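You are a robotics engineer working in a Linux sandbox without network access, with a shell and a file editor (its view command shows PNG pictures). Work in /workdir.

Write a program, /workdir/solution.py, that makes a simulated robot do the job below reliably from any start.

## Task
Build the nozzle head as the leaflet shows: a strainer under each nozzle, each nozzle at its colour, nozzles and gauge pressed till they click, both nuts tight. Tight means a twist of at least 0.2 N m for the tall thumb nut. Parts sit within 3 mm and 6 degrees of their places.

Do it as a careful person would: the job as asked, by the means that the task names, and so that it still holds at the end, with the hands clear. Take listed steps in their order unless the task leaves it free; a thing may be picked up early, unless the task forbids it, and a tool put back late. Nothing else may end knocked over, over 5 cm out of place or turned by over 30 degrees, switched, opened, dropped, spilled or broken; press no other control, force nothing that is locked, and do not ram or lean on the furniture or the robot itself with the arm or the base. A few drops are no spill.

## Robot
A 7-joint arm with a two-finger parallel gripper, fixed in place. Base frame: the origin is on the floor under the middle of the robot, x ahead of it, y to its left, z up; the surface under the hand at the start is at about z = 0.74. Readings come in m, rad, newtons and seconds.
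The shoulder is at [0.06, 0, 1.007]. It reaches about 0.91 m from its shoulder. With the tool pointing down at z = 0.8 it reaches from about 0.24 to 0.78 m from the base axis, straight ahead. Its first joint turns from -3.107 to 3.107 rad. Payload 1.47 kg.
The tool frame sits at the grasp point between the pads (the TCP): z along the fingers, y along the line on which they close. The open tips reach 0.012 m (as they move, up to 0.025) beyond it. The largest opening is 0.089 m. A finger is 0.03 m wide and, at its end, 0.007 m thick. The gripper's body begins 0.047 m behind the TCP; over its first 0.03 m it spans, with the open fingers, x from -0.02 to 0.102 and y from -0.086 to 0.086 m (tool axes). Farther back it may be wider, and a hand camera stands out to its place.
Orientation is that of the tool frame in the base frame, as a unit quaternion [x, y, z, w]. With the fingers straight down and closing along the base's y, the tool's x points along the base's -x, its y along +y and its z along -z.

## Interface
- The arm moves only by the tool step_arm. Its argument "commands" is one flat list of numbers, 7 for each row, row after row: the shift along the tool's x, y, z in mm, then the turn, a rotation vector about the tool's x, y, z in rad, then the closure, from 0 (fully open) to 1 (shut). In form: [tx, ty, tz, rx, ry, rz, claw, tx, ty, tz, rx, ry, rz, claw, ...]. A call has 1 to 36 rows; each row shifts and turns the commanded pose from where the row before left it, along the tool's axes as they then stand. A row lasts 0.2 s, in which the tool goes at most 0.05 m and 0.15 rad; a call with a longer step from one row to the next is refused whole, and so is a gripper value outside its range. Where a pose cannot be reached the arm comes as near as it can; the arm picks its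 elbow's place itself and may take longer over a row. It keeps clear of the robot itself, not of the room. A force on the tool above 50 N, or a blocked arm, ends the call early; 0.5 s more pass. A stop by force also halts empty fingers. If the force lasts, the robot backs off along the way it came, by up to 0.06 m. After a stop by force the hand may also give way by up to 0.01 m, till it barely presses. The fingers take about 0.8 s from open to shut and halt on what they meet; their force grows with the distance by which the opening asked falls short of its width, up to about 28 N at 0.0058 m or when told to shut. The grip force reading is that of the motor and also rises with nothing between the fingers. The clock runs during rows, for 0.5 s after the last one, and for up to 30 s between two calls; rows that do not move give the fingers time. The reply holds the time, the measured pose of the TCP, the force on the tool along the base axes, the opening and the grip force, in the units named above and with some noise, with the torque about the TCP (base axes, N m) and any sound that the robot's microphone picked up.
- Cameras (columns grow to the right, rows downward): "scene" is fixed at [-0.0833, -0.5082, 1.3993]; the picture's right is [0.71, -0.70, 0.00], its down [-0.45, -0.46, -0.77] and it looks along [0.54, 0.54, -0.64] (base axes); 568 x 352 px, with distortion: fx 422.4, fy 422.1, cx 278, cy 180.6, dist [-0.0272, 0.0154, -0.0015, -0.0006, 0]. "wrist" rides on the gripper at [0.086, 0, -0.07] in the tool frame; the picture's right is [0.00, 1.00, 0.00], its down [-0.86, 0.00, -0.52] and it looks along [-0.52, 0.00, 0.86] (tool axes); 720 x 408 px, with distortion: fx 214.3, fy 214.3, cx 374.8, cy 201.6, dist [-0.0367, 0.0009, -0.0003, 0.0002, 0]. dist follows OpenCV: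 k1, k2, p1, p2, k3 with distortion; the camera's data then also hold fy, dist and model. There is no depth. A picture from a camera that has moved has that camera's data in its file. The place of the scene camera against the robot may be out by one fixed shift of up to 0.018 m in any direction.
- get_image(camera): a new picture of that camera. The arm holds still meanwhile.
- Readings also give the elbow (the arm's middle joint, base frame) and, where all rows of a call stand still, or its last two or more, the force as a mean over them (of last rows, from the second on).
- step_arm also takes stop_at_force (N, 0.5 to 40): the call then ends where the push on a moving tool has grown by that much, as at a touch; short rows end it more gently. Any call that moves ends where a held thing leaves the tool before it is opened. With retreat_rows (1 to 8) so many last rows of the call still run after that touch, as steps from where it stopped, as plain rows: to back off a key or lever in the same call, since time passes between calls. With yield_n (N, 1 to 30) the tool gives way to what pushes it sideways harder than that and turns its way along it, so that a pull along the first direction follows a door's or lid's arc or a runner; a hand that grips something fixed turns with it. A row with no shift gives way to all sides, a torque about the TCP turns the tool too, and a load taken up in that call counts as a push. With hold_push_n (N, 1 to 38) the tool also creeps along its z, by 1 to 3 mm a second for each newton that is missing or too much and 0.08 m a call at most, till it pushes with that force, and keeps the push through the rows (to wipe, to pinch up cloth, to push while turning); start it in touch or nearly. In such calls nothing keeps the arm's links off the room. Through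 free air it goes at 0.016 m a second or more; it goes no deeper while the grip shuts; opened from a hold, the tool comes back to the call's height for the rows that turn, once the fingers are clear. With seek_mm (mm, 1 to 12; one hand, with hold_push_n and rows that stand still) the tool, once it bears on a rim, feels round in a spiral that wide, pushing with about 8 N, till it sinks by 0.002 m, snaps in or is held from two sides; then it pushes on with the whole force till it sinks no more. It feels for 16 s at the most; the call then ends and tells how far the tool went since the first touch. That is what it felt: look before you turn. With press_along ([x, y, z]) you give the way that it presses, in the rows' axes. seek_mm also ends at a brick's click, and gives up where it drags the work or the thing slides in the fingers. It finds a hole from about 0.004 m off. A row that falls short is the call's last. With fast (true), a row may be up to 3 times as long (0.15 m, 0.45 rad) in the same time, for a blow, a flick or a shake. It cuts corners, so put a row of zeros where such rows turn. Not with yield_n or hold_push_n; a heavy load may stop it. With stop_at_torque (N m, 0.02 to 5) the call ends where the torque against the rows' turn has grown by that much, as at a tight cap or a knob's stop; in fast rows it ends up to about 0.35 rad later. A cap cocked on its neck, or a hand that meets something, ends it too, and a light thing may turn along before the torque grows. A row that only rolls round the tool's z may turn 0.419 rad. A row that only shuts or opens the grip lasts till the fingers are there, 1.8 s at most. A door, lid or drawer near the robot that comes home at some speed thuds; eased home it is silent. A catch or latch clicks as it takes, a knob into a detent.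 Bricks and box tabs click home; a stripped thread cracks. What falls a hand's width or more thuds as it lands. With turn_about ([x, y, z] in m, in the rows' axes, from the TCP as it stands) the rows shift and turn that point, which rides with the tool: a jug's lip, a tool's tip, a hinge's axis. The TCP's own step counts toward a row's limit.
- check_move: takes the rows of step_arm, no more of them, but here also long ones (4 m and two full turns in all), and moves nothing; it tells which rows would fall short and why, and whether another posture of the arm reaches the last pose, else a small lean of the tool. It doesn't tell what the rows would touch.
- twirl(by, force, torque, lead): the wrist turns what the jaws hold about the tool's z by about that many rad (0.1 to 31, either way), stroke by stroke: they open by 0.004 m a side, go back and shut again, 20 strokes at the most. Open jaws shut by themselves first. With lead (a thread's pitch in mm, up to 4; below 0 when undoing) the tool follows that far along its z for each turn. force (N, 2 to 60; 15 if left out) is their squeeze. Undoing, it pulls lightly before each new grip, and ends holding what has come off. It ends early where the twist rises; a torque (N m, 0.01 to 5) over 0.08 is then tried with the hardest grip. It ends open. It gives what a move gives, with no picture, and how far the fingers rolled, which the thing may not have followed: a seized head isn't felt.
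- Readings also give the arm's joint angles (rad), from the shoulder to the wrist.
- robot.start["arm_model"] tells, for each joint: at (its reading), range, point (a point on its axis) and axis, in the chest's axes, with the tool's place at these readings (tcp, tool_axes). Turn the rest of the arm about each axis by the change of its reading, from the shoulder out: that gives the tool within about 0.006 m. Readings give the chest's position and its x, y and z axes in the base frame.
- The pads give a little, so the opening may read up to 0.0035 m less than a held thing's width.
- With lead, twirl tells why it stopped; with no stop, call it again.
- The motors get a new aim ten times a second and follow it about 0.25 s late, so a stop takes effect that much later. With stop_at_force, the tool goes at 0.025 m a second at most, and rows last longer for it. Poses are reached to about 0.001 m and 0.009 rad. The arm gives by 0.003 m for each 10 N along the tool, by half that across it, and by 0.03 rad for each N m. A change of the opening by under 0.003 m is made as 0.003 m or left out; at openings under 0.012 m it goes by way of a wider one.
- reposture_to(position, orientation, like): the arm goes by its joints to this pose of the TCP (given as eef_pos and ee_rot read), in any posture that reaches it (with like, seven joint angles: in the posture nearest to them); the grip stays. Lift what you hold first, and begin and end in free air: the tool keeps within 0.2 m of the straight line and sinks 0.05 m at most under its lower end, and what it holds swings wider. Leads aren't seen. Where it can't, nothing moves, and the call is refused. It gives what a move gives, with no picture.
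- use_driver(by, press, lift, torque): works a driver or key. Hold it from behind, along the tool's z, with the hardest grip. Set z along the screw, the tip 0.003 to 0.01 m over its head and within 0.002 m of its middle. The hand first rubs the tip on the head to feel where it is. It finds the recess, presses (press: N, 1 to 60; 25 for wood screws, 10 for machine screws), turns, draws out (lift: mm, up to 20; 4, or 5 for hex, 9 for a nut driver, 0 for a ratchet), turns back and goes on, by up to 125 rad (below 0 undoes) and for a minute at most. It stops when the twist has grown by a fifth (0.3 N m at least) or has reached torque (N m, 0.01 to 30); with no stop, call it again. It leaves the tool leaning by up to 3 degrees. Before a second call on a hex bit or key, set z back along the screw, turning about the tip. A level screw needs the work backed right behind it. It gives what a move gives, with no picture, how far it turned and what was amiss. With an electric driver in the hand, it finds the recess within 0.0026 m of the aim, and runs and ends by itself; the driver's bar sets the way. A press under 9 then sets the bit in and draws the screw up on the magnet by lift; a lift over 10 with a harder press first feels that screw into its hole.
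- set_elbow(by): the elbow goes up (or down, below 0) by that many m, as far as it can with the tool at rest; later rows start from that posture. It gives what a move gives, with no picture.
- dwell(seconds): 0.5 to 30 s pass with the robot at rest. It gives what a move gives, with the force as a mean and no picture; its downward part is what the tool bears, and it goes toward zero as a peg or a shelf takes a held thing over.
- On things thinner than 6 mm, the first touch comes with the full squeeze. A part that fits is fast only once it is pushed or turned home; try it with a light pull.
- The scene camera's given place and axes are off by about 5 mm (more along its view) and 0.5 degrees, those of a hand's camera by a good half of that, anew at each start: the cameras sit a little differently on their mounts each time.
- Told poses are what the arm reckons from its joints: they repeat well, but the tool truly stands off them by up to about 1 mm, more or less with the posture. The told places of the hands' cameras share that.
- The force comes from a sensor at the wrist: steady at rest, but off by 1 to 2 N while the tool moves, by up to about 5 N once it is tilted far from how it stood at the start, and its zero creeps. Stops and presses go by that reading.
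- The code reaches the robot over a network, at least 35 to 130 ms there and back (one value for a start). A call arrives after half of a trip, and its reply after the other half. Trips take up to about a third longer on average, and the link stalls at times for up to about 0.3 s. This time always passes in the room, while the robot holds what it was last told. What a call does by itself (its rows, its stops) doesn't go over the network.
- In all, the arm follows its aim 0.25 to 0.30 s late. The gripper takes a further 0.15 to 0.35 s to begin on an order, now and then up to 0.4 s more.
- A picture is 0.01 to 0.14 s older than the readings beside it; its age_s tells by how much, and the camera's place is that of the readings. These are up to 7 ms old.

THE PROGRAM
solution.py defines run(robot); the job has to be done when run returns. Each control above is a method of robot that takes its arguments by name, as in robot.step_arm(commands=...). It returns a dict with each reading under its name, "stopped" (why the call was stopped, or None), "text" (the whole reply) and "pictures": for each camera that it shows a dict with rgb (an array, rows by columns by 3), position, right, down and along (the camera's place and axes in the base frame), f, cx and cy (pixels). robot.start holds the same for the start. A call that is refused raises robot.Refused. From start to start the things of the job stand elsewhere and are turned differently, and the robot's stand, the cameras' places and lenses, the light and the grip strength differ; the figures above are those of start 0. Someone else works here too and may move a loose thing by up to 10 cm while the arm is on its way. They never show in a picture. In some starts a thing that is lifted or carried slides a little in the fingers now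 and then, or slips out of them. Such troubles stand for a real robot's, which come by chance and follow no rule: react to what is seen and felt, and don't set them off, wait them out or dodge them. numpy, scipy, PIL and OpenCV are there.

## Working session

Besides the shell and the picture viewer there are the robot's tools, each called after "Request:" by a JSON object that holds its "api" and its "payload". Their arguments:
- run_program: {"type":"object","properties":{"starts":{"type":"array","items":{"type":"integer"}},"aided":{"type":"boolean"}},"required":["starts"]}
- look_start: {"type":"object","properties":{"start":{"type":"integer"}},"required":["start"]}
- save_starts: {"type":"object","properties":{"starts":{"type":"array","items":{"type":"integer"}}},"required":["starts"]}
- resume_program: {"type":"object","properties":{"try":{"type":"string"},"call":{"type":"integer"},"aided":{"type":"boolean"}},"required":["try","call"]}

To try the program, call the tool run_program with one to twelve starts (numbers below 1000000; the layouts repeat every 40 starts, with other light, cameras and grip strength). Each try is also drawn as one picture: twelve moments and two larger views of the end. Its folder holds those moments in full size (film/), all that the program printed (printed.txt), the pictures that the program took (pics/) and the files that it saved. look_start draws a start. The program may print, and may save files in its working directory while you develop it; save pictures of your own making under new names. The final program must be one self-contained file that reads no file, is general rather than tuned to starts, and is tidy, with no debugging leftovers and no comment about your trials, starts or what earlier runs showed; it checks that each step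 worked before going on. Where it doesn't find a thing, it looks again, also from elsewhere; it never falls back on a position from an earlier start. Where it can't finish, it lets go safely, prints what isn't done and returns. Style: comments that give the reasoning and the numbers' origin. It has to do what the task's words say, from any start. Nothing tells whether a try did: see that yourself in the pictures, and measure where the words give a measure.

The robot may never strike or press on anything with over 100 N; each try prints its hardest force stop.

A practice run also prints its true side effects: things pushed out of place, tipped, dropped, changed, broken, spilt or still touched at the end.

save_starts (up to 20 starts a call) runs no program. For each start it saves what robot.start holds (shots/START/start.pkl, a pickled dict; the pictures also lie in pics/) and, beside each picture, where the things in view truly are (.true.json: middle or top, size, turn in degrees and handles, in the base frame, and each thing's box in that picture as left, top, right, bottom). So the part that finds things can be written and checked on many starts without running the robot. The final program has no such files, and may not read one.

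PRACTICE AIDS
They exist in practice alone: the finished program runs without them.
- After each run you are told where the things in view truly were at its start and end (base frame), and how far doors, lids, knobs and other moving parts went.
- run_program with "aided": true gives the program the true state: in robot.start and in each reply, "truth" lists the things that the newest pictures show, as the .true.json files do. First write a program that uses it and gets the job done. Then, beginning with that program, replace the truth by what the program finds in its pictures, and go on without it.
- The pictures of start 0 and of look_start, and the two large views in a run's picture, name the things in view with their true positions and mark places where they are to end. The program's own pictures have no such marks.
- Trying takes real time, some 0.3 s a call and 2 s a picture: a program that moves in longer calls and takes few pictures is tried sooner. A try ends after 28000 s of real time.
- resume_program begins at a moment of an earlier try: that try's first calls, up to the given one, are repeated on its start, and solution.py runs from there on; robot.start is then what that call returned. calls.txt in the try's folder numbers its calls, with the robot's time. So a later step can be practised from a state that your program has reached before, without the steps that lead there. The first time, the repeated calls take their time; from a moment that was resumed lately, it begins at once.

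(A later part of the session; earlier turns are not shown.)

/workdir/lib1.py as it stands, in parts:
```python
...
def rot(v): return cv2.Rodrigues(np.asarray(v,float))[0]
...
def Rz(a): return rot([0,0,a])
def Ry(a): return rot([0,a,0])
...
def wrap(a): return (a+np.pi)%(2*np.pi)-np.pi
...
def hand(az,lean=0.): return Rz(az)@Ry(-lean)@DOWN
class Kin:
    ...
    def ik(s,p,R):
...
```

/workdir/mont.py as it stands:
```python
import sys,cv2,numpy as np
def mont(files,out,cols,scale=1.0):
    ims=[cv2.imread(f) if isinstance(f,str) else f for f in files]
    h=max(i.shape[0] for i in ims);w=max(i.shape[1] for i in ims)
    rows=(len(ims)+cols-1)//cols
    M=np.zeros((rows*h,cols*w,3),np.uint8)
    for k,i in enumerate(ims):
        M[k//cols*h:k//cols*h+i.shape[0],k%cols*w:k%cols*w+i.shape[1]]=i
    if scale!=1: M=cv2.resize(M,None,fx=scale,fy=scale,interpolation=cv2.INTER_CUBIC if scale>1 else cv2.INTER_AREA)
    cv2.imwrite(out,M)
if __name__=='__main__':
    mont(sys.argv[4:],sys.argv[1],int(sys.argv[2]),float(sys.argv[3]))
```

View /workdir/v/a.png

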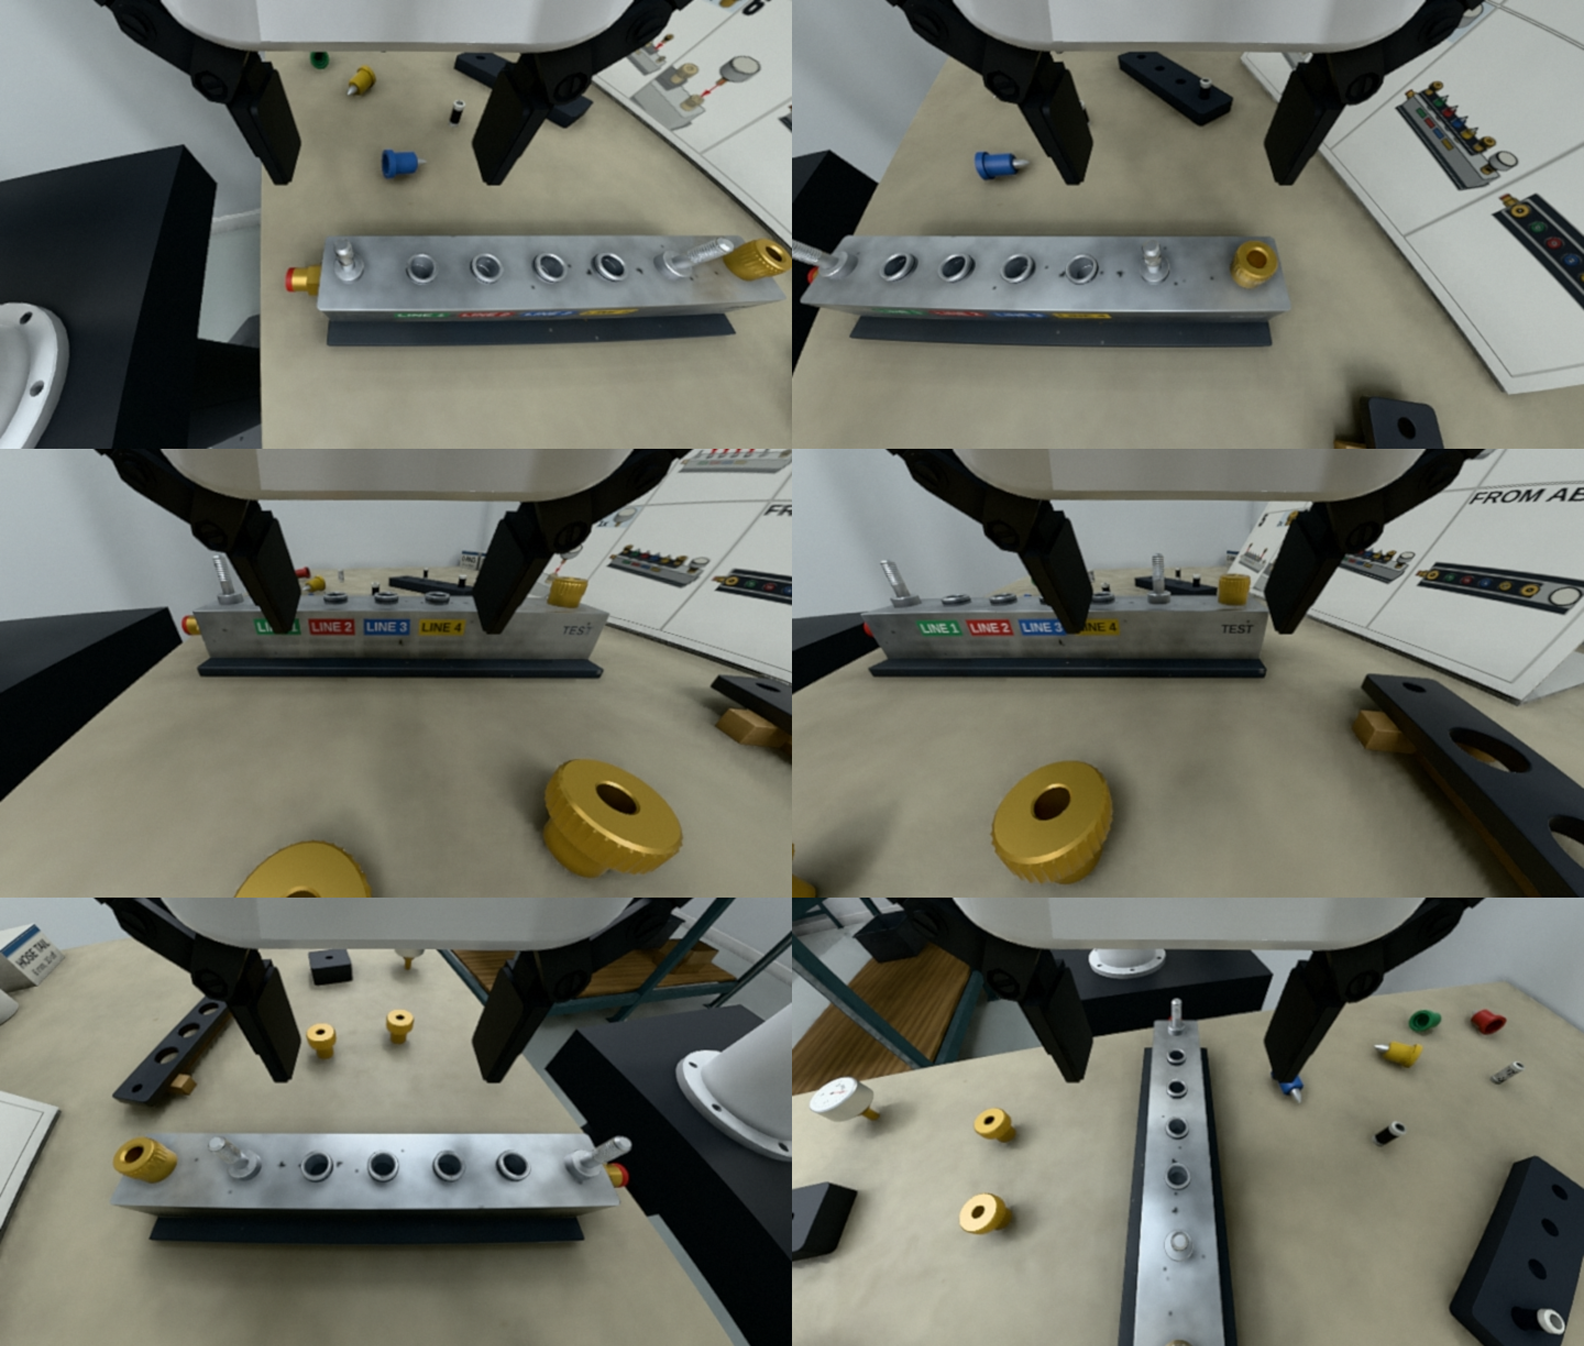

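View /workdir/v/b.png

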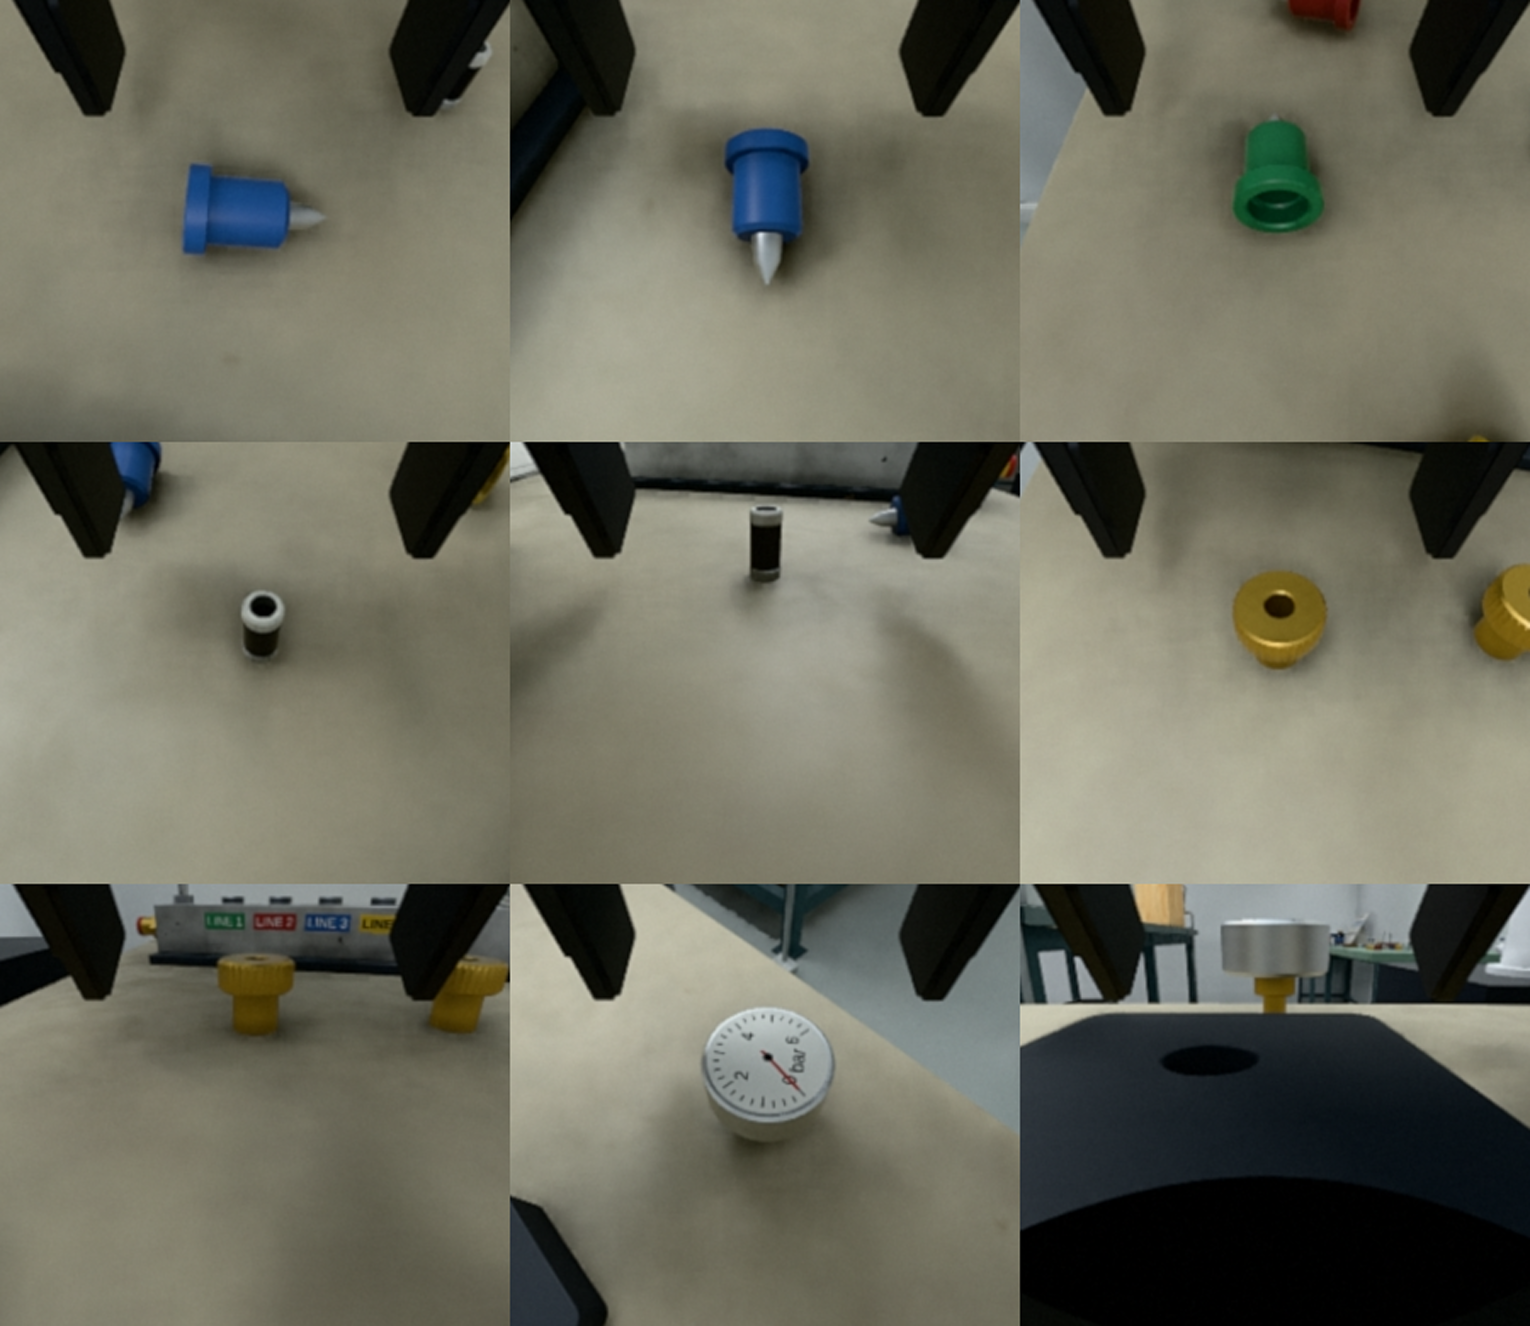

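```bash
cd /workdir; cat > vis0.py <<'E'
import numpy as np,cv2,pickle
from lib1 import rot,Rz,Ry,Rx,rotvec
class View:
    cal=np.zeros(6)
    def __init__(s,pic):
        s.rgb=pic['rgb']; s.p0=np.array(pic['position']); s.A0=np.array([pic['right'],pic['down'],pic['along']]).T
        s.f=np.array([pic['f'],pic['fy']]); s.c=np.array([pic['cx'],pic['cy']]); s.d=np.array(pic['dist'])
    def pose(s,cal=None):
        cal=s.cal if cal is None else cal
        return s.p0+s.A0@cal[:3], s.A0@rot(cal[3:])
    def project(s,P,cal=None):
        p,A=s.pose(cal); q=(P-p)@A; z=np.maximum(q[...,2],1e-3); x=q[...,0]/z; y=q[...,1]/z
        r2=np.minimum(x*x+y*y,6); k1,k2,p1,p2,k3=s.d; g=1+r2*(k1+r2*(k2+r2*k3))
        return np.stack([x*g+2*p1*x*y+p2*(r2+2*x*x),y*g+p1*(r2+2*y*y)+2*p2*x*y],-1)*s.f+s.c
def load(run,name): return View(pickle.load(open(f'runs/{run}/x_{name}.pkl','rb'))['pic'])
def rect(v,o,u,w,ur,wr,ppm=5,grid=10):
    U,W=np.meshgrid(np.arange(ur[0],ur[1],1/ppm),np.arange(wr[1],wr[0],-1/ppm))
    P=o+U[...,None]*u/1000+W[...,None]*w/1000
    m=v.project(P).astype(np.float32)
    im=cv2.remap(v.rgb[...,::-1],m[...,0],m[...,1],cv2.INTER_CUBIC)
    for x in range(int(np.ceil(ur[0]/grid)*grid),ur[1],grid):
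        X=int((x-ur[0])*ppm); cv2.line(im,(X,0),(X,8),(0,0,255)); 
        if x%(2*grid)==0: cv2.putText(im,str(x),(X-8,20),0,0.4,(0,0,255))
        for y in range(int(np.ceil(wr[0]/grid)*grid),wr[1],grid):
            Y=int((wr[1]-y)*ppm); cv2.circle(im,(X,Y),1,(0,0,255),-1)
    for y in range(int(np.ceil(wr[0]/grid)*grid),wr[1],grid):
        Y=int((wr[1]-y)*ppm); cv2.putText(im,str(y),(0,Y+4),0,0.4,(0,0,255))
    return im
E
python3 - <<'E'
from vis0 import *
from mont import mont
r='009_start0'
R=Rz(np.radians(-14)); c=np.array([0.42,-0.01,0.74]); Z=np.array([0,0,1.])
ims=[rect(load(r,n),c+Z*0.046,R[:,0],R[:,1],(-160,160),(-28,28)) for n in ('barA1','barB1')]
ims+=[rect(load(r,n),c,R[:,0],Z,(-160,160),(25,81)) for n in ('barA3','barA4')]
ims+=[rect(load(r,'barA3'),c-R[:,1]*0.02,R[:,0],Z,(-160,160),(-6,50))]
R=Rz(np.radians(-114))
ims+=[rect(load(r,'plate0'),np.array([0.563,-0.22,0.76]),R[:,0],R[:,1],(-160,160),(-28,28))]
mont(ims,'v/a.png',1)
print(pickle.load(open(f'runs/{r}/x_barA1.pkl','rb'))['text'])
E
```

```text
taken
```

View /workdir/v/a.png

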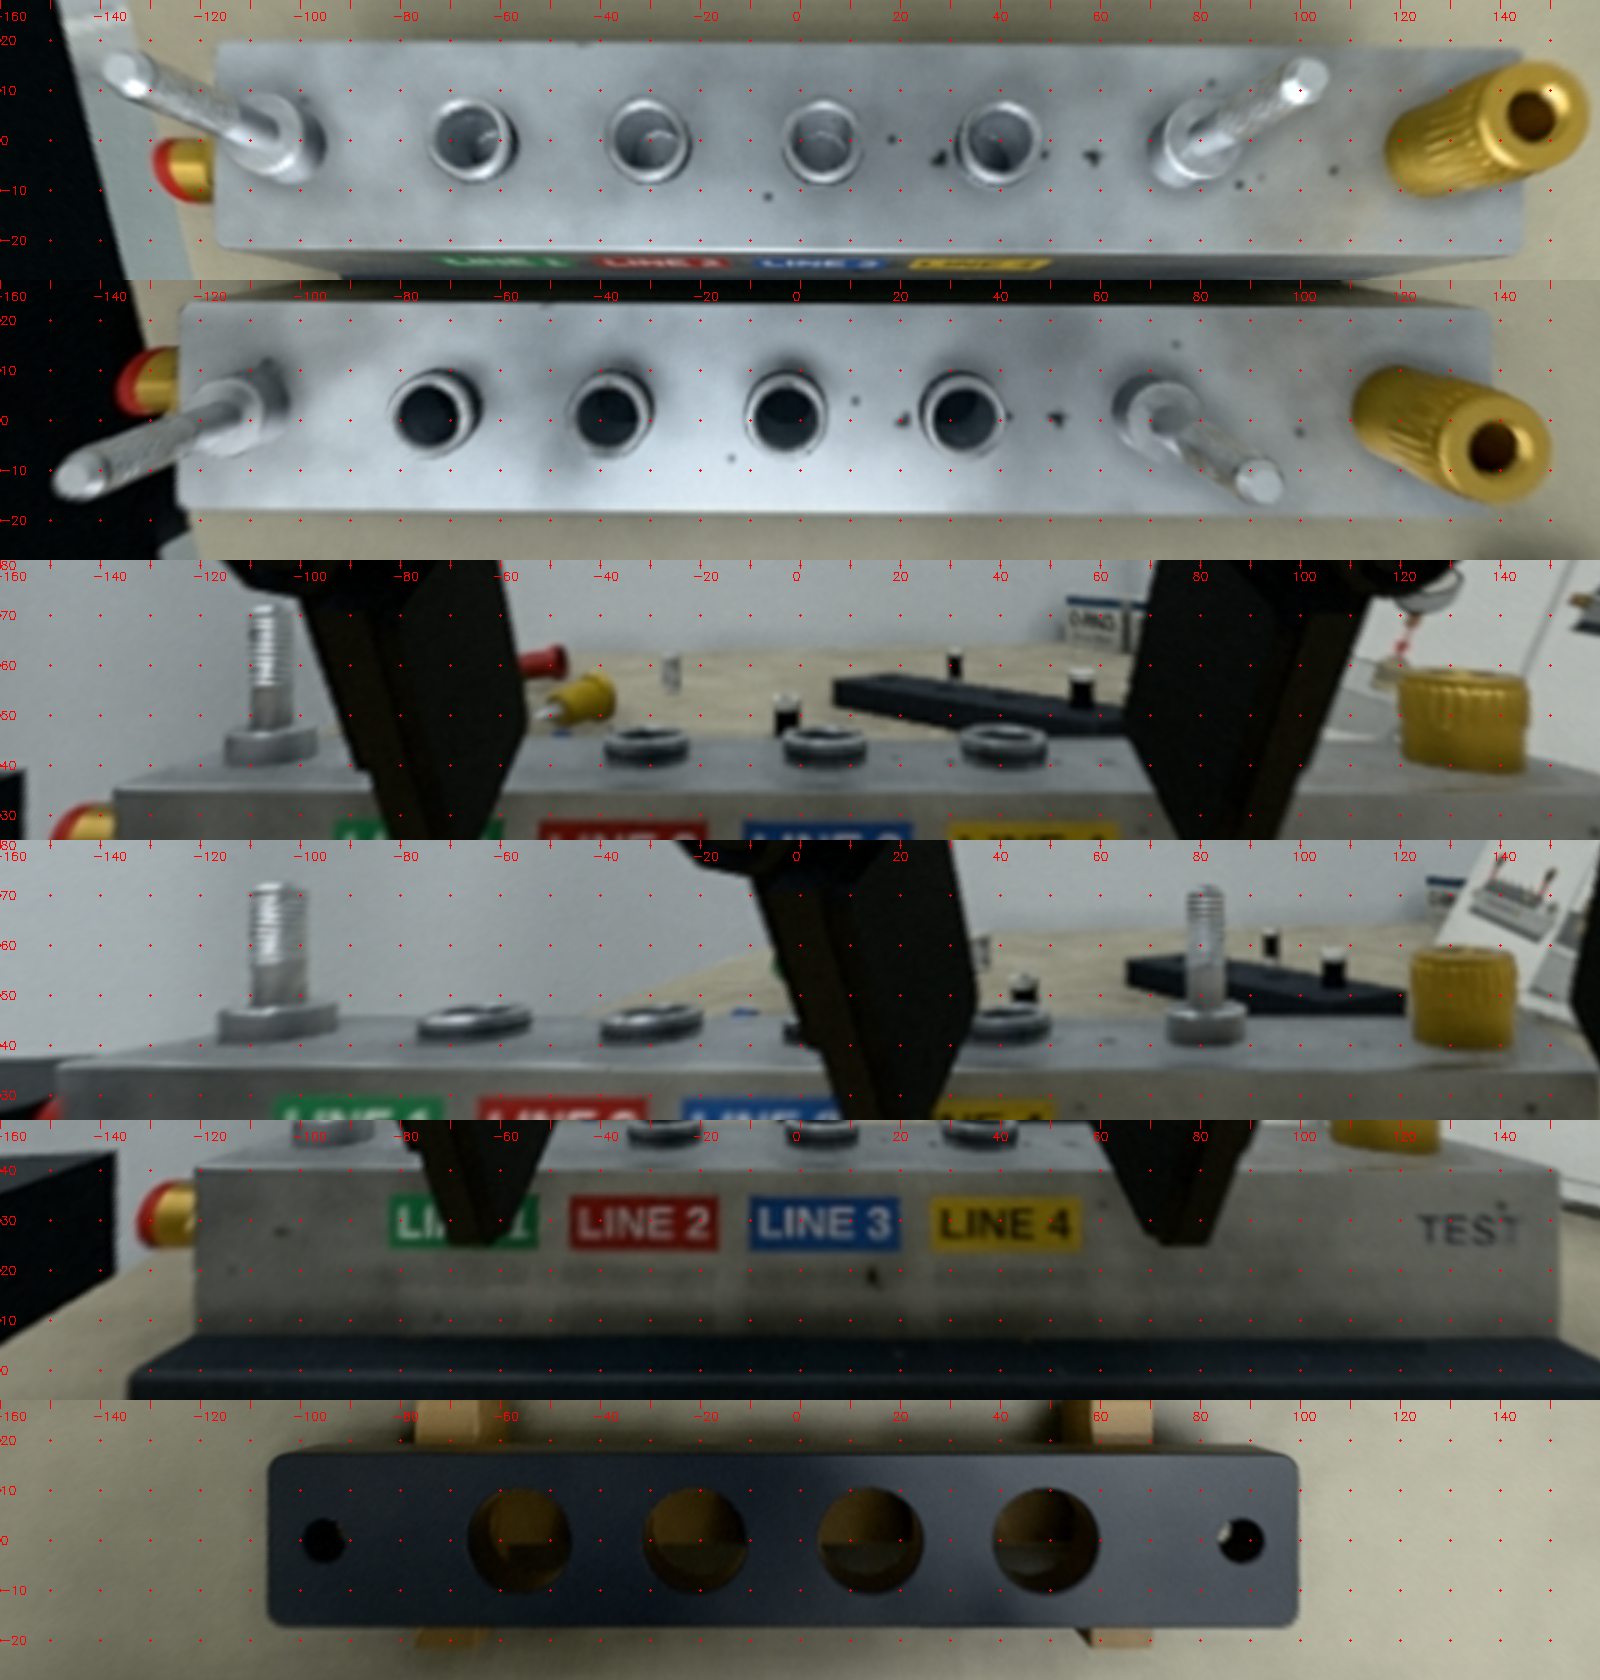

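```bash
cd /workdir; cat > fit0.py <<'E'
from vis0 import *
from scipy.ndimage import map_coordinates
def circle(x,z,r,n,y=0):
    a=np.arange(n)*2*np.pi/n; d=np.c_[np.cos(a),np.sin(a),0*a]
    return np.array([x,y,z])+r*d, np.cross([0,0,1],d)
def line(a,b,n):
    a=np.array(a,float);b=np.array(b,float); t=(np.arange(n)+.5)[:,None]/n
    return a+(b-a)*t, np.tile((b-a)/np.linalg.norm(b-a),(n,1))
def search(v,P,T,pol,reach,cal):
    u=v.project(P,cal); t=v.project(P+1e-4*T,cal)-u; t/=np.linalg.norm(t,axis=1)[:,None]
    n=np.c_[-t[:,1],t[:,0]]   # outward for ccw seen from above
    s=np.arange(-reach-1,reach+1.01,0.5)
    if not hasattr(v,'f32'): v.f32=v.rgb.astype(np.float32)
    prof=0
    for k in(-1,0,1):
        m=(u[:,None]+s[None,:,None]*n[:,None]+k*t[:,None]).astype(np.float32)
        prof=prof+cv2.remap(v.f32,m[...,0],m[...,1],cv2.INTER_CUBIC)/3
    g=prof[:,2:]-prof[:,:-2]; s=s[1:-1]
    r=np.where(pol[:,None]==0,np.linalg.norm(g,axis=2),pol[:,None]*g.sum(2)/1.73)
    i=np.argmax((r*np.exp(-.5*(s/reach)**2))[:,1:-1],1)+1; k=np.arange(len(i))
    for _ in range(2):
        i=np.clip(i+(r[k,i+1]>r[k,i])-1*(r[k,i-1]>r[k,i]),1,len(s)-2)
    a,b,c=r[k,i-1],r[k,i],r[k,i+1]
    off=s[i]+0.25*(a-c)/np.minimum(a-2*b+c,-1e-6)
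    ok=(b>=a)&(b>=c)&(b>8)&(u[:,0]>5)&(u[:,0]<715)&(u[:,1]>5)&(u[:,1]<232)
    return u+off[:,None]*n,n,ok*np.minimum(b/30,1)
def fit(views,model,x0,prior,reaches=(8,6,4,3,2,2,1.5,1.5)):
    x=np.array(x0,float)
    for reach in reaches:
        M=[]
        for j,v in enumerate(views):
            P,T,pol,vis=model(x,v,j); q,n,w=search(v,P,T,pol,reach,x[:6]); M.append((q,n,w*vis))
        def res(x): return np.concatenate([np.nan_to_num(((v.project(model(x,v,j)[0],x[:6])-q)*n).sum(1)) for j,(v,(q,n,w)) in enumerate(zip(views,M))])
        w0=np.concatenate([m[2] for m in M]); r0=res(x)
        J=np.array([(res(x+1e-5*e)-r0)/1e-5 for e in np.eye(len(x))]).T
        d=np.zeros(len(x))
        for it in range(10):
            r=r0+J@d; w=w0/(1+(r/(reach/4))**2)**2
            d=np.linalg.solve((J.T*w)@J+np.diag(1/prior**2),-(J.T*w)@r0-(x-x0)/prior**2)
        x=x+d
    print('rms',np.sqrt((w*r*r).sum()/w.sum()),'inl',w.sum()/w0.sum(),w.sum())
    return x,M
def draw(views,model,x,M,sc=2,box=None):
    out=[]
    for j,v in enumerate(views):
        im=cv2.resize(v.rgb[...,::-1],None,fx=sc,fy=sc,interpolation=cv2.INTER_CUBIC)
        P,T,pol,vis=model(x,v,j); u=v.project(P,x[:6]); q,n,w=M[j]
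        for a,b,ww,vv,nn in zip(u,q,w,vis,n):
            if vv: cv2.circle(im,tuple(int(k) for k in (a+.5)*sc),1,(0,255,0) if ww>0 and abs((a-b)@nn)<.5 else (0,0,255),-1)
        lo=np.maximum(u.min(0)-10,0)*sc; hi=(u.max(0)+10)*sc
        out.append(im[int(lo[1]):int(hi[1]),int(lo[0]):int(hi[0])])
    return out
E
cat > t1.py <<'E'
from fit0 import *
from mont import mont
r='009_start0'
views=[load(r,n) for n in 'barA0 barA1 barA2 barB0 barB1 barB2 barC0 barC1'.split()]
D=dict(pitch=36,zc=46,ri=6,ro=8,stud=94,zs=73,rs=3.6,sock=146,zk=59,rk=4.6,Rk=10,x0=-108,x1=162,w=21,zt=42,bw=36,zb=8,bx0=-108,bx1=162)
K=list(D)
def model(x,v,j):
    d=dict(zip(K,x[9:9+len(K)])); R=Rz(x[8]); o=np.array([x[6],x[7],0.74])+x[9+len(K)+3*j:][:3]
    c=(v.pose(x[:6])[0]-o)@R
    F=[]
    for k in(-1.5,-.5,.5,1.5):
        F+=[(*circle(k*d['pitch'],d['zc'],d['ri'],24),1,1),(*circle(k*d['pitch'],d['zc'],d['ro'],24),-1,1)]
    for k in(-1,1): F+=[(*circle(k*d['stud'],d['zs'],d['rs'],16),0,1)]
    F+=[(*circle(d['sock'],d['zk'],d['rk'],24),1,1)]
    P,T=circle(d['sock'],d['zk'],d['Rk'],32); F+=[(P,T,0,((P-[d['sock'],0,d['zk']])@(c-[d['sock'],0,0]))<0)]
    cs=[(d['x0'],-d['w'],d['zt']),(d['x1'],-d['w'],d['zt']),(d['x1'],d['w'],d['zt']),(d['x0'],d['w'],d['zt'])]
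    for i in range(4): F+=[(*line(cs[i],cs[(i+1)%4],8 if i%2 else 40),0,1)]
    sg=np.sign(c[1])
    F+=[(*line((-sg*-0.1+0.027,sg*d['bw'],0),(-sg*0.1+0.027,sg*d['bw'],0),40),1,abs(c[1])>0.04)]
    P=np.concatenate([f[0] for f in F]);T=np.concatenate([f[1] for f in F])
    return P@R.T+o,T@R.T,np.concatenate([np.full(len(f[0]),f[2]) for f in F]),np.concatenate([np.ones(len(f[0]))*f[3] for f in F])
c=np.array([0.42,-0.01,0])+Rz(np.radians(-14))@[-0.016,0,0]
x0=np.r_[np.zeros(6),c[:2],np.radians(-14),np.array(list(D.values()))/1000,np.zeros(3*len(views))]
pr=np.r_[[.003]*3,[.005]*3,.01,.01,.05,[1e-6]*len(K),[1e-6]*3*len(views)]
x,M=fit(views,model,x0,pr,(10,8,6,4,3))
pr[9:9+len(K)]=0.002; pr[9+len(K):]=3e-5; pr[9+K.index('zs')]=1e-6
x,M=fit(views,model,x,pr,(3,2,2,1.5,1.5,1.5))
print('cal',np.round(x[:6]*1000,2),'pose',x[6:8],np.degrees(x[8]));print(dict(zip(K,np.round(x[9:]*1000,2).tolist())));print(np.round(x[9+len(K):].reshape(-1,3)*1000,2))
np.save('cal0.npy',x[:9])
mont(draw(views,model,x,M)[:6],'v/a.png',2,0.8)
E
python3 t1.py
```

```text
rms 0.41148141365162794 inl 0.4708314664157655 1114.5234676862628
rms 0.1978834608329256 inl 0.48678090851844036 1142.3477262341953
cal [ 3.71  1.65 -1.51  8.87  1.05 -1.59] pose [ 0.40346807 -0.00548425] -14.180351865979766
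{'pitch': 35.97, 'zc': 46.3, 'ri': 6.25, 'ro': 8.3, 'stud': 93.9, 'zs': 73.0, 'rs': 2.53, 'sock': 145.8, 'zk': 59.08, 'rk': 4.64, 'Rk': 10.1, 'x0': -109.79, 'x1': 162.1, 'w': 21.84, 'zt': 41.39, 'bw': 36.01, 'zb': 8.0, 'bx0': -108.0, 'bx1': 162.0}
[[-0.    0.01  0.  ]
 [-0.   -0.01 -0.  ]
 [ 0.   -0.   -0.  ]
 [-0.   -0.01  0.  ]
 [ 0.    0.01  0.  ]
 [ 0.    0.   -0.  ]
 [-0.    0.    0.  ]
 [ 0.    0.   -0.  ]]
```

View /workdir/v/a.png

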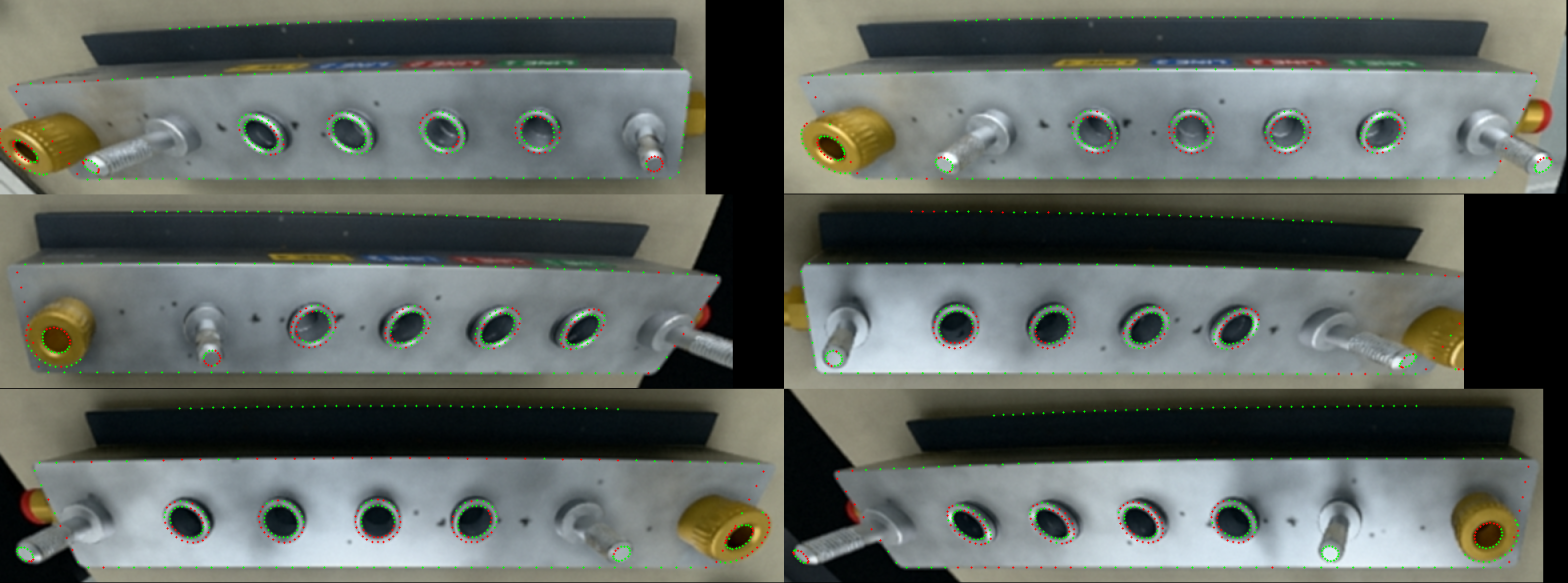

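```bash
cd /workdir; cat > t2.py <<'E'
from fit0 import *
from mont import mont
r='009_start0'; View.cal=np.load('cal0.npy')[:6]
Z=np.array([0,0,1.]);ims=[]
def side(n,xy,ur=(-25,25),wr=(-5,45)):
    v=load(r,n); d=np.r_[xy,0]-v.p0; d[2]=0; d/=np.linalg.norm(d)
    ims.append(rect(v,np.r_[xy,0.74],np.cross(d,Z),Z,ur,wr,ppm=8,grid=5))
side('str1',[0.456,0.175]);side('nut1',[0.365,-0.16]);side('gauge1',[0.309,-0.301])
a=np.array([np.cos(np.radians(8)),0,-np.sin(np.radians(8))]);c=np.array([0.382,0.12,0.751])
for n in('blue0',):
    v=load(r,n); u=np.cross(c-v.p0,a);u/=np.linalg.norm(u)
    ims.append(rect(v,c-a*0.0205,u,a,(-25,25),(-5,45),ppm=8,grid=5))
ims.append(rect(load(r,'str0'),np.array([0.456,0.175,0.766]),np.array([1.,0,0]),np.array([0,1.,0]),(-25,25),(-25,25),ppm=8,grid=5))
ims.append(rect(load(r,'nut0'),np.array([0.365,-0.16,0.766]),np.array([1.,0,0]),np.array([0,1.,0]),(-25,25),(-25,25),ppm=8,grid=5))
ims.append(rect(load(r,'gauge0'),np.array([0.309,-0.301,0.78]),np.array([1.,0,0]),np.array([0,1.,0]),(-25,25),(-25,25),ppm=8,grid=5))
R=Rz(np.radians(93))@Ry(np.radians(98))
ims.append(rect(load(r,'green0'),np.array([0.325,0.359,0.751])-R[:,2]*0.0205,R[:,1],-R[:,0],(-25,25),(-25,25),ppm=8,grid=5))
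mont(ims,'v/a.png',4)
E
python3 t2.py
```

```text
(no output)
```

View /workdir/v/a.png

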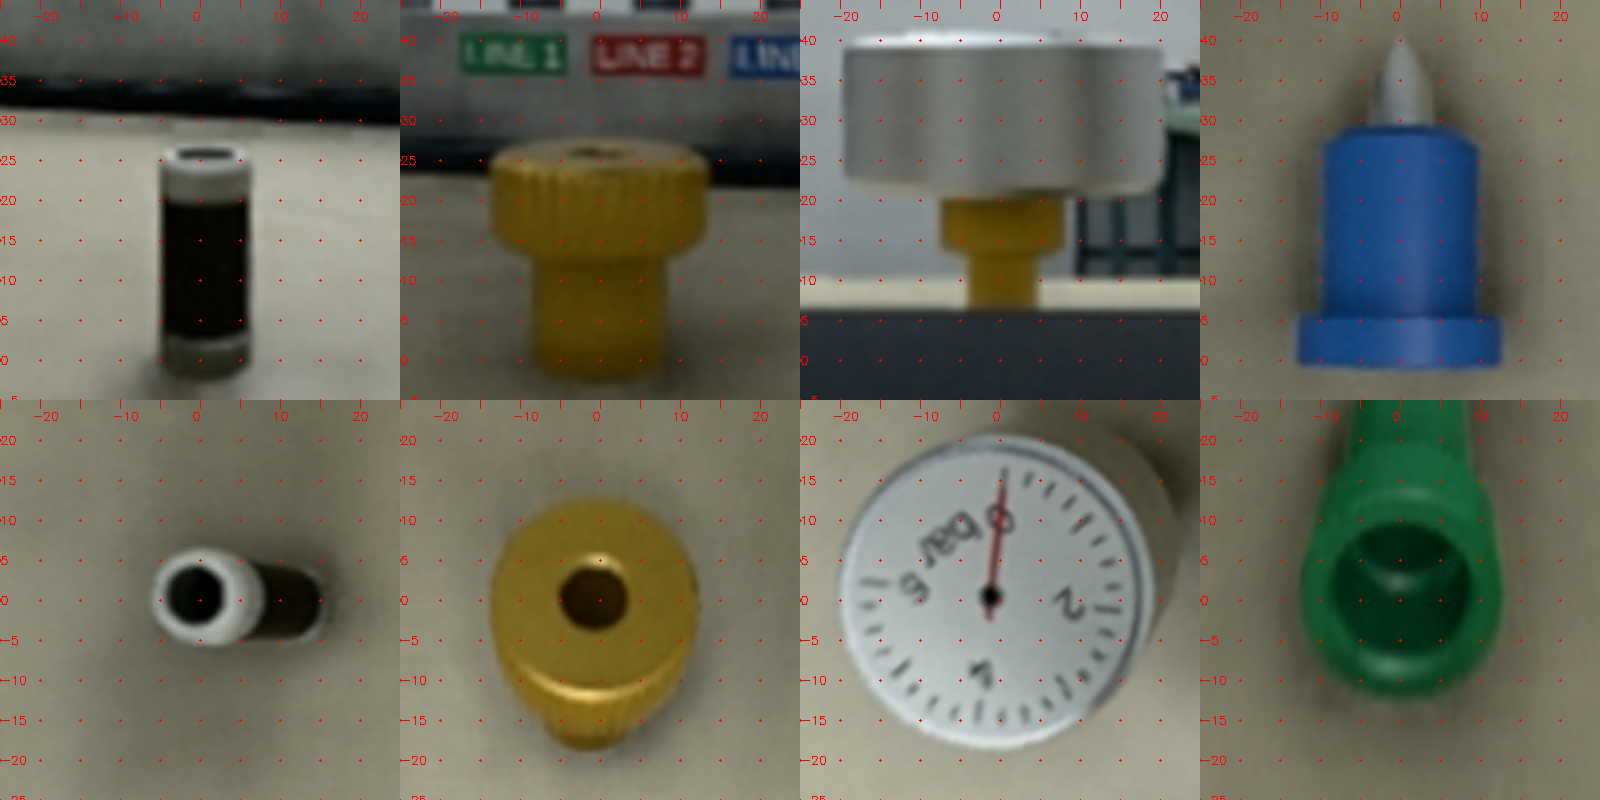

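```bash
cd /workdir
python3 - <<'E'
import pickle,numpy as np
T=pickle.load(open('truth0.pkl','rb'))
import collections
S=collections.defaultdict(list)
for i in T:
    for x in T[i]:
        c=x['centre']; S[x['name'].split()[-1]].append((np.hypot(c[0]-.06,c[1]),np.degrees(np.arctan2(c[1],c[0]-.06))))
    g=[x for x in T[i] if x['name']=='test gauge'][0]
    if g['tilt']: print(i,g)
    st=[x['name'][0] for x in T[i] if 'nozzle' in x['name'] and x['tilt']==0]
    if st: print(i,'standing',st,end='; ')
print()
for k,v in S.items():
    v=np.array(v);print(k,np.round(v.min(0),2),np.round(v.max(0),2))
# nearest neighbours
small=lambda x:x['size'][0]<0.045
for nm in('nozzle','strainer','nut','gauge'):
  d=[]
  for i in T:
    for x in T[i]:
      if x['name'].endswith(nm):
        for y in T[i]:
            if y is x: continue
            e=np.array(x['centre'][:2])-y['centre'][:2]
            if small(y): dist=np.linalg.norm(e)-y['size'][0]/2
            else:
                a=np.radians(y['yaw']); l=np.abs([e@[np.cos(a),np.sin(a)],e@[-np.sin(a),np.cos(a)]])-np.array(y['size'][:2])/2; dist=np.linalg.norm(np.maximum(l,0))
            if not(nm=='strainer' and x['centre'][2]>0.76 and y['name']=='strainer block'): d.append((round(float(dist),3),i,y['name']))
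  d.sort();print(nm,d[:7])
  print('   leaflet',[x for x in d if x[2]=='leaflet'][:3],'bar',[x for x in d if x[2]=='manifold bar'][:3])
E
```

```text
1 standing ['y']; 2 standing ['g', 'b', 'y']; 7 standing ['b']; 9 standing ['y']; 17 standing ['g', 'b']; 20 {'name': 'test gauge', 'centre': [0.513, -0.019, 0.76], 'size': [0.04, 0.04, 0.04], 'yaw': 10.0, 'tilt': 90, 'foot_top_z': [0.732, 0.787], 'box': [228, 242, 254, 263]}
26 {'name': 'test gauge', 'centre': [0.275, -0.196, 0.754], 'size': [0.04, 0.04, 0.04], 'yaw': 161.0, 'tilt': 56, 'foot_top_z': [0.724, 0.785], 'box': [71, 22, 110, 58]}
27 {'name': 'test gauge', 'centre': [0.443, 0.196, 0.76], 'size': [0.04, 0.04, 0.04], 'yaw': -155.0, 'tilt': 90, 'foot_top_z': [0.736, 0.783], 'box': [299, 267, 317, 285]}
28 {'name': 'test gauge', 'centre': [0.344, 0.143, 0.76], 'size': [0.04, 0.04, 0.04], 'yaw': -42.0, 'tilt': 90, 'foot_top_z': [0.736, 0.783]}
32 standing ['y']; 39 {'name': 'test gauge', 'centre': [0.34, -0.349, 0.754], 'size': [0.04, 0.04, 0.04], 'yaw': 41.0, 'tilt': 56, 'foot_top_z': [0.724, 0.785], 'box': [138, 58, 177, 91]}
39 standing ['g']; 
bar [  0.31 -14.66] [ 0.61 74.9 ]
strainer [ 0.35 15.64] [ 0.85 93.14]
plate [  0.42 -32.52] [ 0.72 41.32]
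nozzle [ 0.26 10.08] [  0.8  103.68]
nut [  0.22 -42.1 ] [ 0.61 53.08]
gauge [  0.27 -59.69] [ 0.66 31.64]
block [  0.37 -45.4 ] [ 0.69 77.93]
leaflet [ 0.61 -1.44] [ 0.74 55.61]
rest [  0.46 -29.53] [ 0.7  36.95]
nozzle [(0.032, 17, 'green nozzle'), (0.032, 17, 'red nozzle'), (0.034, 22, 'strainer block'), (0.038, 25, 'strainer block'), (0.038, 27, 'strainer block'), (0.04, 8, 'blue nozzle'), (0.04, 8, 'yellow nozzle')]
   leaflet [(0.124, 35, 'leaflet'), (0.133, 22, 'leaflet'), (0.14, 16, 'leaflet')] bar [(0.042, 36, 'manifold bar'), (0.048, 8, 'manifold bar'), (0.05, 32, 'manifold bar')]
strainer [(0.018, 25, 'strainer block'), (0.02, 24, 'strainer block'), (0.021, 23, 'strainer block'), (0.023, 7, 'thimble strainer'), (0.023, 7, 'thimble strainer'), (0.023, 30, 'manifold bar'), (0.024, 23, 'thimble strainer')]
   leaflet [(0.032, 13, 'leaflet'), (0.042, 20, 'leaflet'), (0.044, 32, 'leaflet')] bar [(0.023, 30, 'manifold bar'), (0.032, 12, 'manifold bar'), (0.036, 12, 'manifold bar')]
nut [(0.036, 25, 'test gauge'), (0.037, 12, 'tall thumb nut'), (0.037, 12, 'tall thumb nut'), (0.039, 3, 'keeper plate'), (0.039, 19, 'tall thumb nut'), (0.039, 19, 'tall thumb nut'), (0.039, 29, 'keeper plate rest')]
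   leaflet [(0.053, 3, 'leaflet'), (0.139, 35, 'leaflet'), (0.151, 38, 'leaflet')] bar [(0.041, 3, 'manifold bar'), (0.042, 33, 'manifold bar'), (0.043, 6, 'manifold bar')]
gauge [(0.032, 16, 'gauge block'), (0.033, 4, 'gauge block'), (0.033, 20, 'gauge block'), (0.043, 25, 'tall thumb nut'), (0.044, 16, 'keeper plate rest'), (0.047, 30, 'gauge block'), (0.048, 37, 'tall thumb nut')]
   leaflet [(0.101, 32, 'leaflet'), (0.173, 16, 'leaflet'), (0.184, 37, 'leaflet')] bar [(0.074, 18, 'manifold bar'), (0.079, 37, 'manifold bar'), (0.095, 27, 'manifold bar')]
```

```bash
cd /workdir; python3 - <<'E'
import pickle,numpy as np
from lib1 import *
T=pickle.load(open('truth0.pkl','rb'))
for i in T:
    o=[]
    for x in T[i]:
        c=x['centre']; r=np.hypot(c[0]-.06,c[1]); th=np.degrees(np.arctan2(c[1],c[0]-.06))
        if (r>0.70 or r<0.28) and x['name']!='leaflet': o.append(f"{x['name'][:9]} r={r:.3f} th={th:.0f} z={c[2]}"+(f" rel={wrap(np.radians(x['yaw']-th))*57.3:.0f} t{x['tilt']}" if 'nozzle' in x['name'] else ''))
    if o: print(i,' | '.join(o))
k=Kin(pickle.load(open('shots/0/start.pkl','rb')))
for lean in(0,0.1,0.2,0.3,0.4,0.5,0.6,0.7,-0.3):
    for z in (0.78,0.86):
        best=None
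        for r in np.arange(0.6,0.95,0.005):
            q=k.ik(np.array([0.06+r,0,z]),Ry(-lean)@hand(np.pi))
            if q is not None: best=(round(float(r),3),np.round(q,2))
        print(lean,z,best,end='   ')
    print()
for r in(0.18,0.2,0.22,0.25,0.3): print(r,np.round(k.ik(np.array([0.06+r,0,0.78]),hand(np.pi)),2))
E
```

```text
1 thimble s r=0.789 th=75 z=0.753 | thimble s r=0.755 th=67 z=0.753
3 thimble s r=0.713 th=42 z=0.753 | thimble s r=0.735 th=39 z=0.753 | tall thum r=0.251 th=-16 z=0.753
4 thimble s r=0.847 th=70 z=0.753 | keeper pl r=0.703 th=22 z=0.756 | keeper pl r=0.703 th=22 z=0.746
5 thimble s r=0.754 th=45 z=0.753 | tall thum r=0.261 th=6 z=0.753
6 thimble s r=0.788 th=78 z=0.753 | keeper pl r=0.719 th=23 z=0.756 | red nozzl r=0.746 th=82 z=0.751 rel=-73 t98
7 thimble s r=0.817 th=38 z=0.753
8 thimble s r=0.781 th=44 z=0.753 | test gaug r=0.277 th=-14 z=0.76
10 thimble s r=0.781 th=75 z=0.753 | thimble s r=0.807 th=77 z=0.753
11 tall thum r=0.234 th=-13 z=0.753
12 thimble s r=0.780 th=79 z=0.753 | thimble s r=0.702 th=83 z=0.761
13 thimble s r=0.706 th=37 z=0.753 | blue nozz r=0.262 th=28 z=0.751 rel=109 t98 | tall thum r=0.261 th=-3 z=0.753
14 thimble s r=0.735 th=83 z=0.753 | thimble s r=0.731 th=68 z=0.753
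15 thimble s r=0.780 th=88 z=0.753
17 thimble s r=0.787 th=86 z=0.753 | thimble s r=0.829 th=73 z=0.753
18 thimble s r=0.771 th=85 z=0.753
19 thimble s r=0.712 th=41 z=0.753 | red nozzl r=0.780 th=47 z=0.751 rel=148 t98
20 thimble s r=0.768 th=83 z=0.753 | thimble s r=0.747 th=64 z=0.753 | thimble s r=0.701 th=67 z=0.753
21 thimble s r=0.731 th=78 z=0.761
22 thimble s r=0.776 th=45 z=0.753 | thimble s r=0.786 th=33 z=0.753 | thimble s r=0.708 th=33 z=0.753
23 tall thum r=0.278 th=-0 z=0.753
24 thimble s r=0.731 th=74 z=0.753 | thimble s r=0.830 th=72 z=0.753 | red nozzl r=0.752 th=86 z=0.751 rel=143 t98
25 tall thum r=0.245 th=-13 z=0.753
26 red nozzl r=0.718 th=60 z=0.751 rel=-115 t98 | tall thum r=0.219 th=-20 z=0.753
27 thimble s r=0.784 th=79 z=0.753 | thimble s r=0.780 th=71 z=0.753
28 thimble s r=0.711 th=93 z=0.753 | thimble s r=0.738 th=75 z=0.753 | thimble s r=0.704 th=79 z=0.753 | red nozzl r=0.767 th=96 z=0.751 rel=110 t98
29 thimble s r=0.775 th=65 z=0.753 | thimble s r=0.701 th=73 z=0.753 | thimble s r=0.706 th=65 z=0.753
30 thimble s r=0.791 th=78 z=0.753
31 blue nozz r=0.277 th=34 z=0.751 rel=123 t98 | tall thum r=0.238 th=-19 z=0.753
32 thimble s r=0.845 th=73 z=0.753 | thimble s r=0.732 th=70 z=0.753
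33 thimble s r=0.768 th=30 z=0.753
34 thimble s r=0.704 th=85 z=0.753 | thimble s r=0.786 th=70 z=0.753
35 thimble s r=0.725 th=36 z=0.753 | tall thum r=0.277 th=-9 z=0.753 | test gaug r=0.265 th=-39 z=0.76
36 thimble s r=0.824 th=36 z=0.753 | red nozzl r=0.803 th=46 z=0.751 rel=-6 t98
39 tall thum r=0.258 th=6 z=0.753
0 0.78 (0.72, array([ 0.  ,  1.23,  0.  ,  0.64, -0.  ,  1.27,  0.  ]))   0 0.86 (0.715, array([ 0.  ,  1.15,  0.  ,  0.57, -0.  ,  1.43,  0.  ]))   
0.1 0.78 (0.745, array([ 0.  ,  1.25,  0.  ,  0.63, -0.  ,  1.16,  0.  ]))   0.1 0.86 (0.74, array([ 0.  ,  1.15,  0.  ,  0.59, -0.  ,  1.3 ,  0.  ]))   
0.2 0.78 (0.77, array([ 0.  ,  1.3 ,  0.  ,  0.58, -0.  ,  1.07,  0.  ]))   0.2 0.86 (0.765, array([ 0.  ,  1.17,  0.  ,  0.58, -0.  ,  1.19,  0.  ]))   
0.3 0.78 (0.79, array([ 0.  ,  1.29,  0.  ,  0.63, -0.  ,  0.92,  0.  ]))   0.3 0.86 (0.79, array([ 0.  ,  1.23,  0.  ,  0.52, -0.  ,  1.1 ,  0.  ]))   
0.4 0.78 (0.81, array([ 0.  ,  1.31,  0.  ,  0.63, -0.  ,  0.8 ,  0.  ]))   0.4 0.86 (0.81, array([ 0.  ,  1.21,  0.  ,  0.6 , -0.  ,  0.94,  0.  ]))   
0.5 0.78 (0.83, array([ 0.  ,  1.37,  0.  ,  0.57, -0.  ,  0.7 ,  0.  ]))   0.5 0.86 (0.83, array([ 0.  ,  1.23,  0.  ,  0.6 , -0.  ,  0.81,  0.  ]))   
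0.6 0.78 (0.845, array([ 0.  ,  1.4 ,  0.  ,  0.58, -0.  ,  0.56,  0.  ]))   0.6 0.86 (0.85, array([ 0.  ,  1.31,  0.  ,  0.51, -0.  ,  0.72,  0.  ]))   
0.7 0.78 (0.86, array([ 0.  ,  1.5 ,  0.  ,  0.46, -0.  ,  0.49,  0.  ]))   0.7 0.86 (0.865, array([ 0.  ,  1.34,  0.  ,  0.52, -0.  ,  0.58,  0.  ]))   
-0.3 0.78 (0.645, array([0.  , 1.24, 0.  , 0.59, 0.  , 1.61, 0.  ]))   -0.3 0.86 (0.635, array([0.  , 1.1 , 0.  , 0.62, 0.  , 1.72, 0.  ]))   
0.18 [ 0.   -0.75  0.    3.26 -0.    0.63  0.  ]
0.2 [ 0.   -0.59  0.    3.19 -0.    0.54  0.  ]
0.22 [ 0.   -0.47  0.    3.12 -0.    0.49  0.  ]
0.25 [ 0.   -0.33  0.    3.02 -0.    0.45  0.  ]
0.3 [ 0.   -0.15  0.    2.85 -0.    0.44  0.  ]
```

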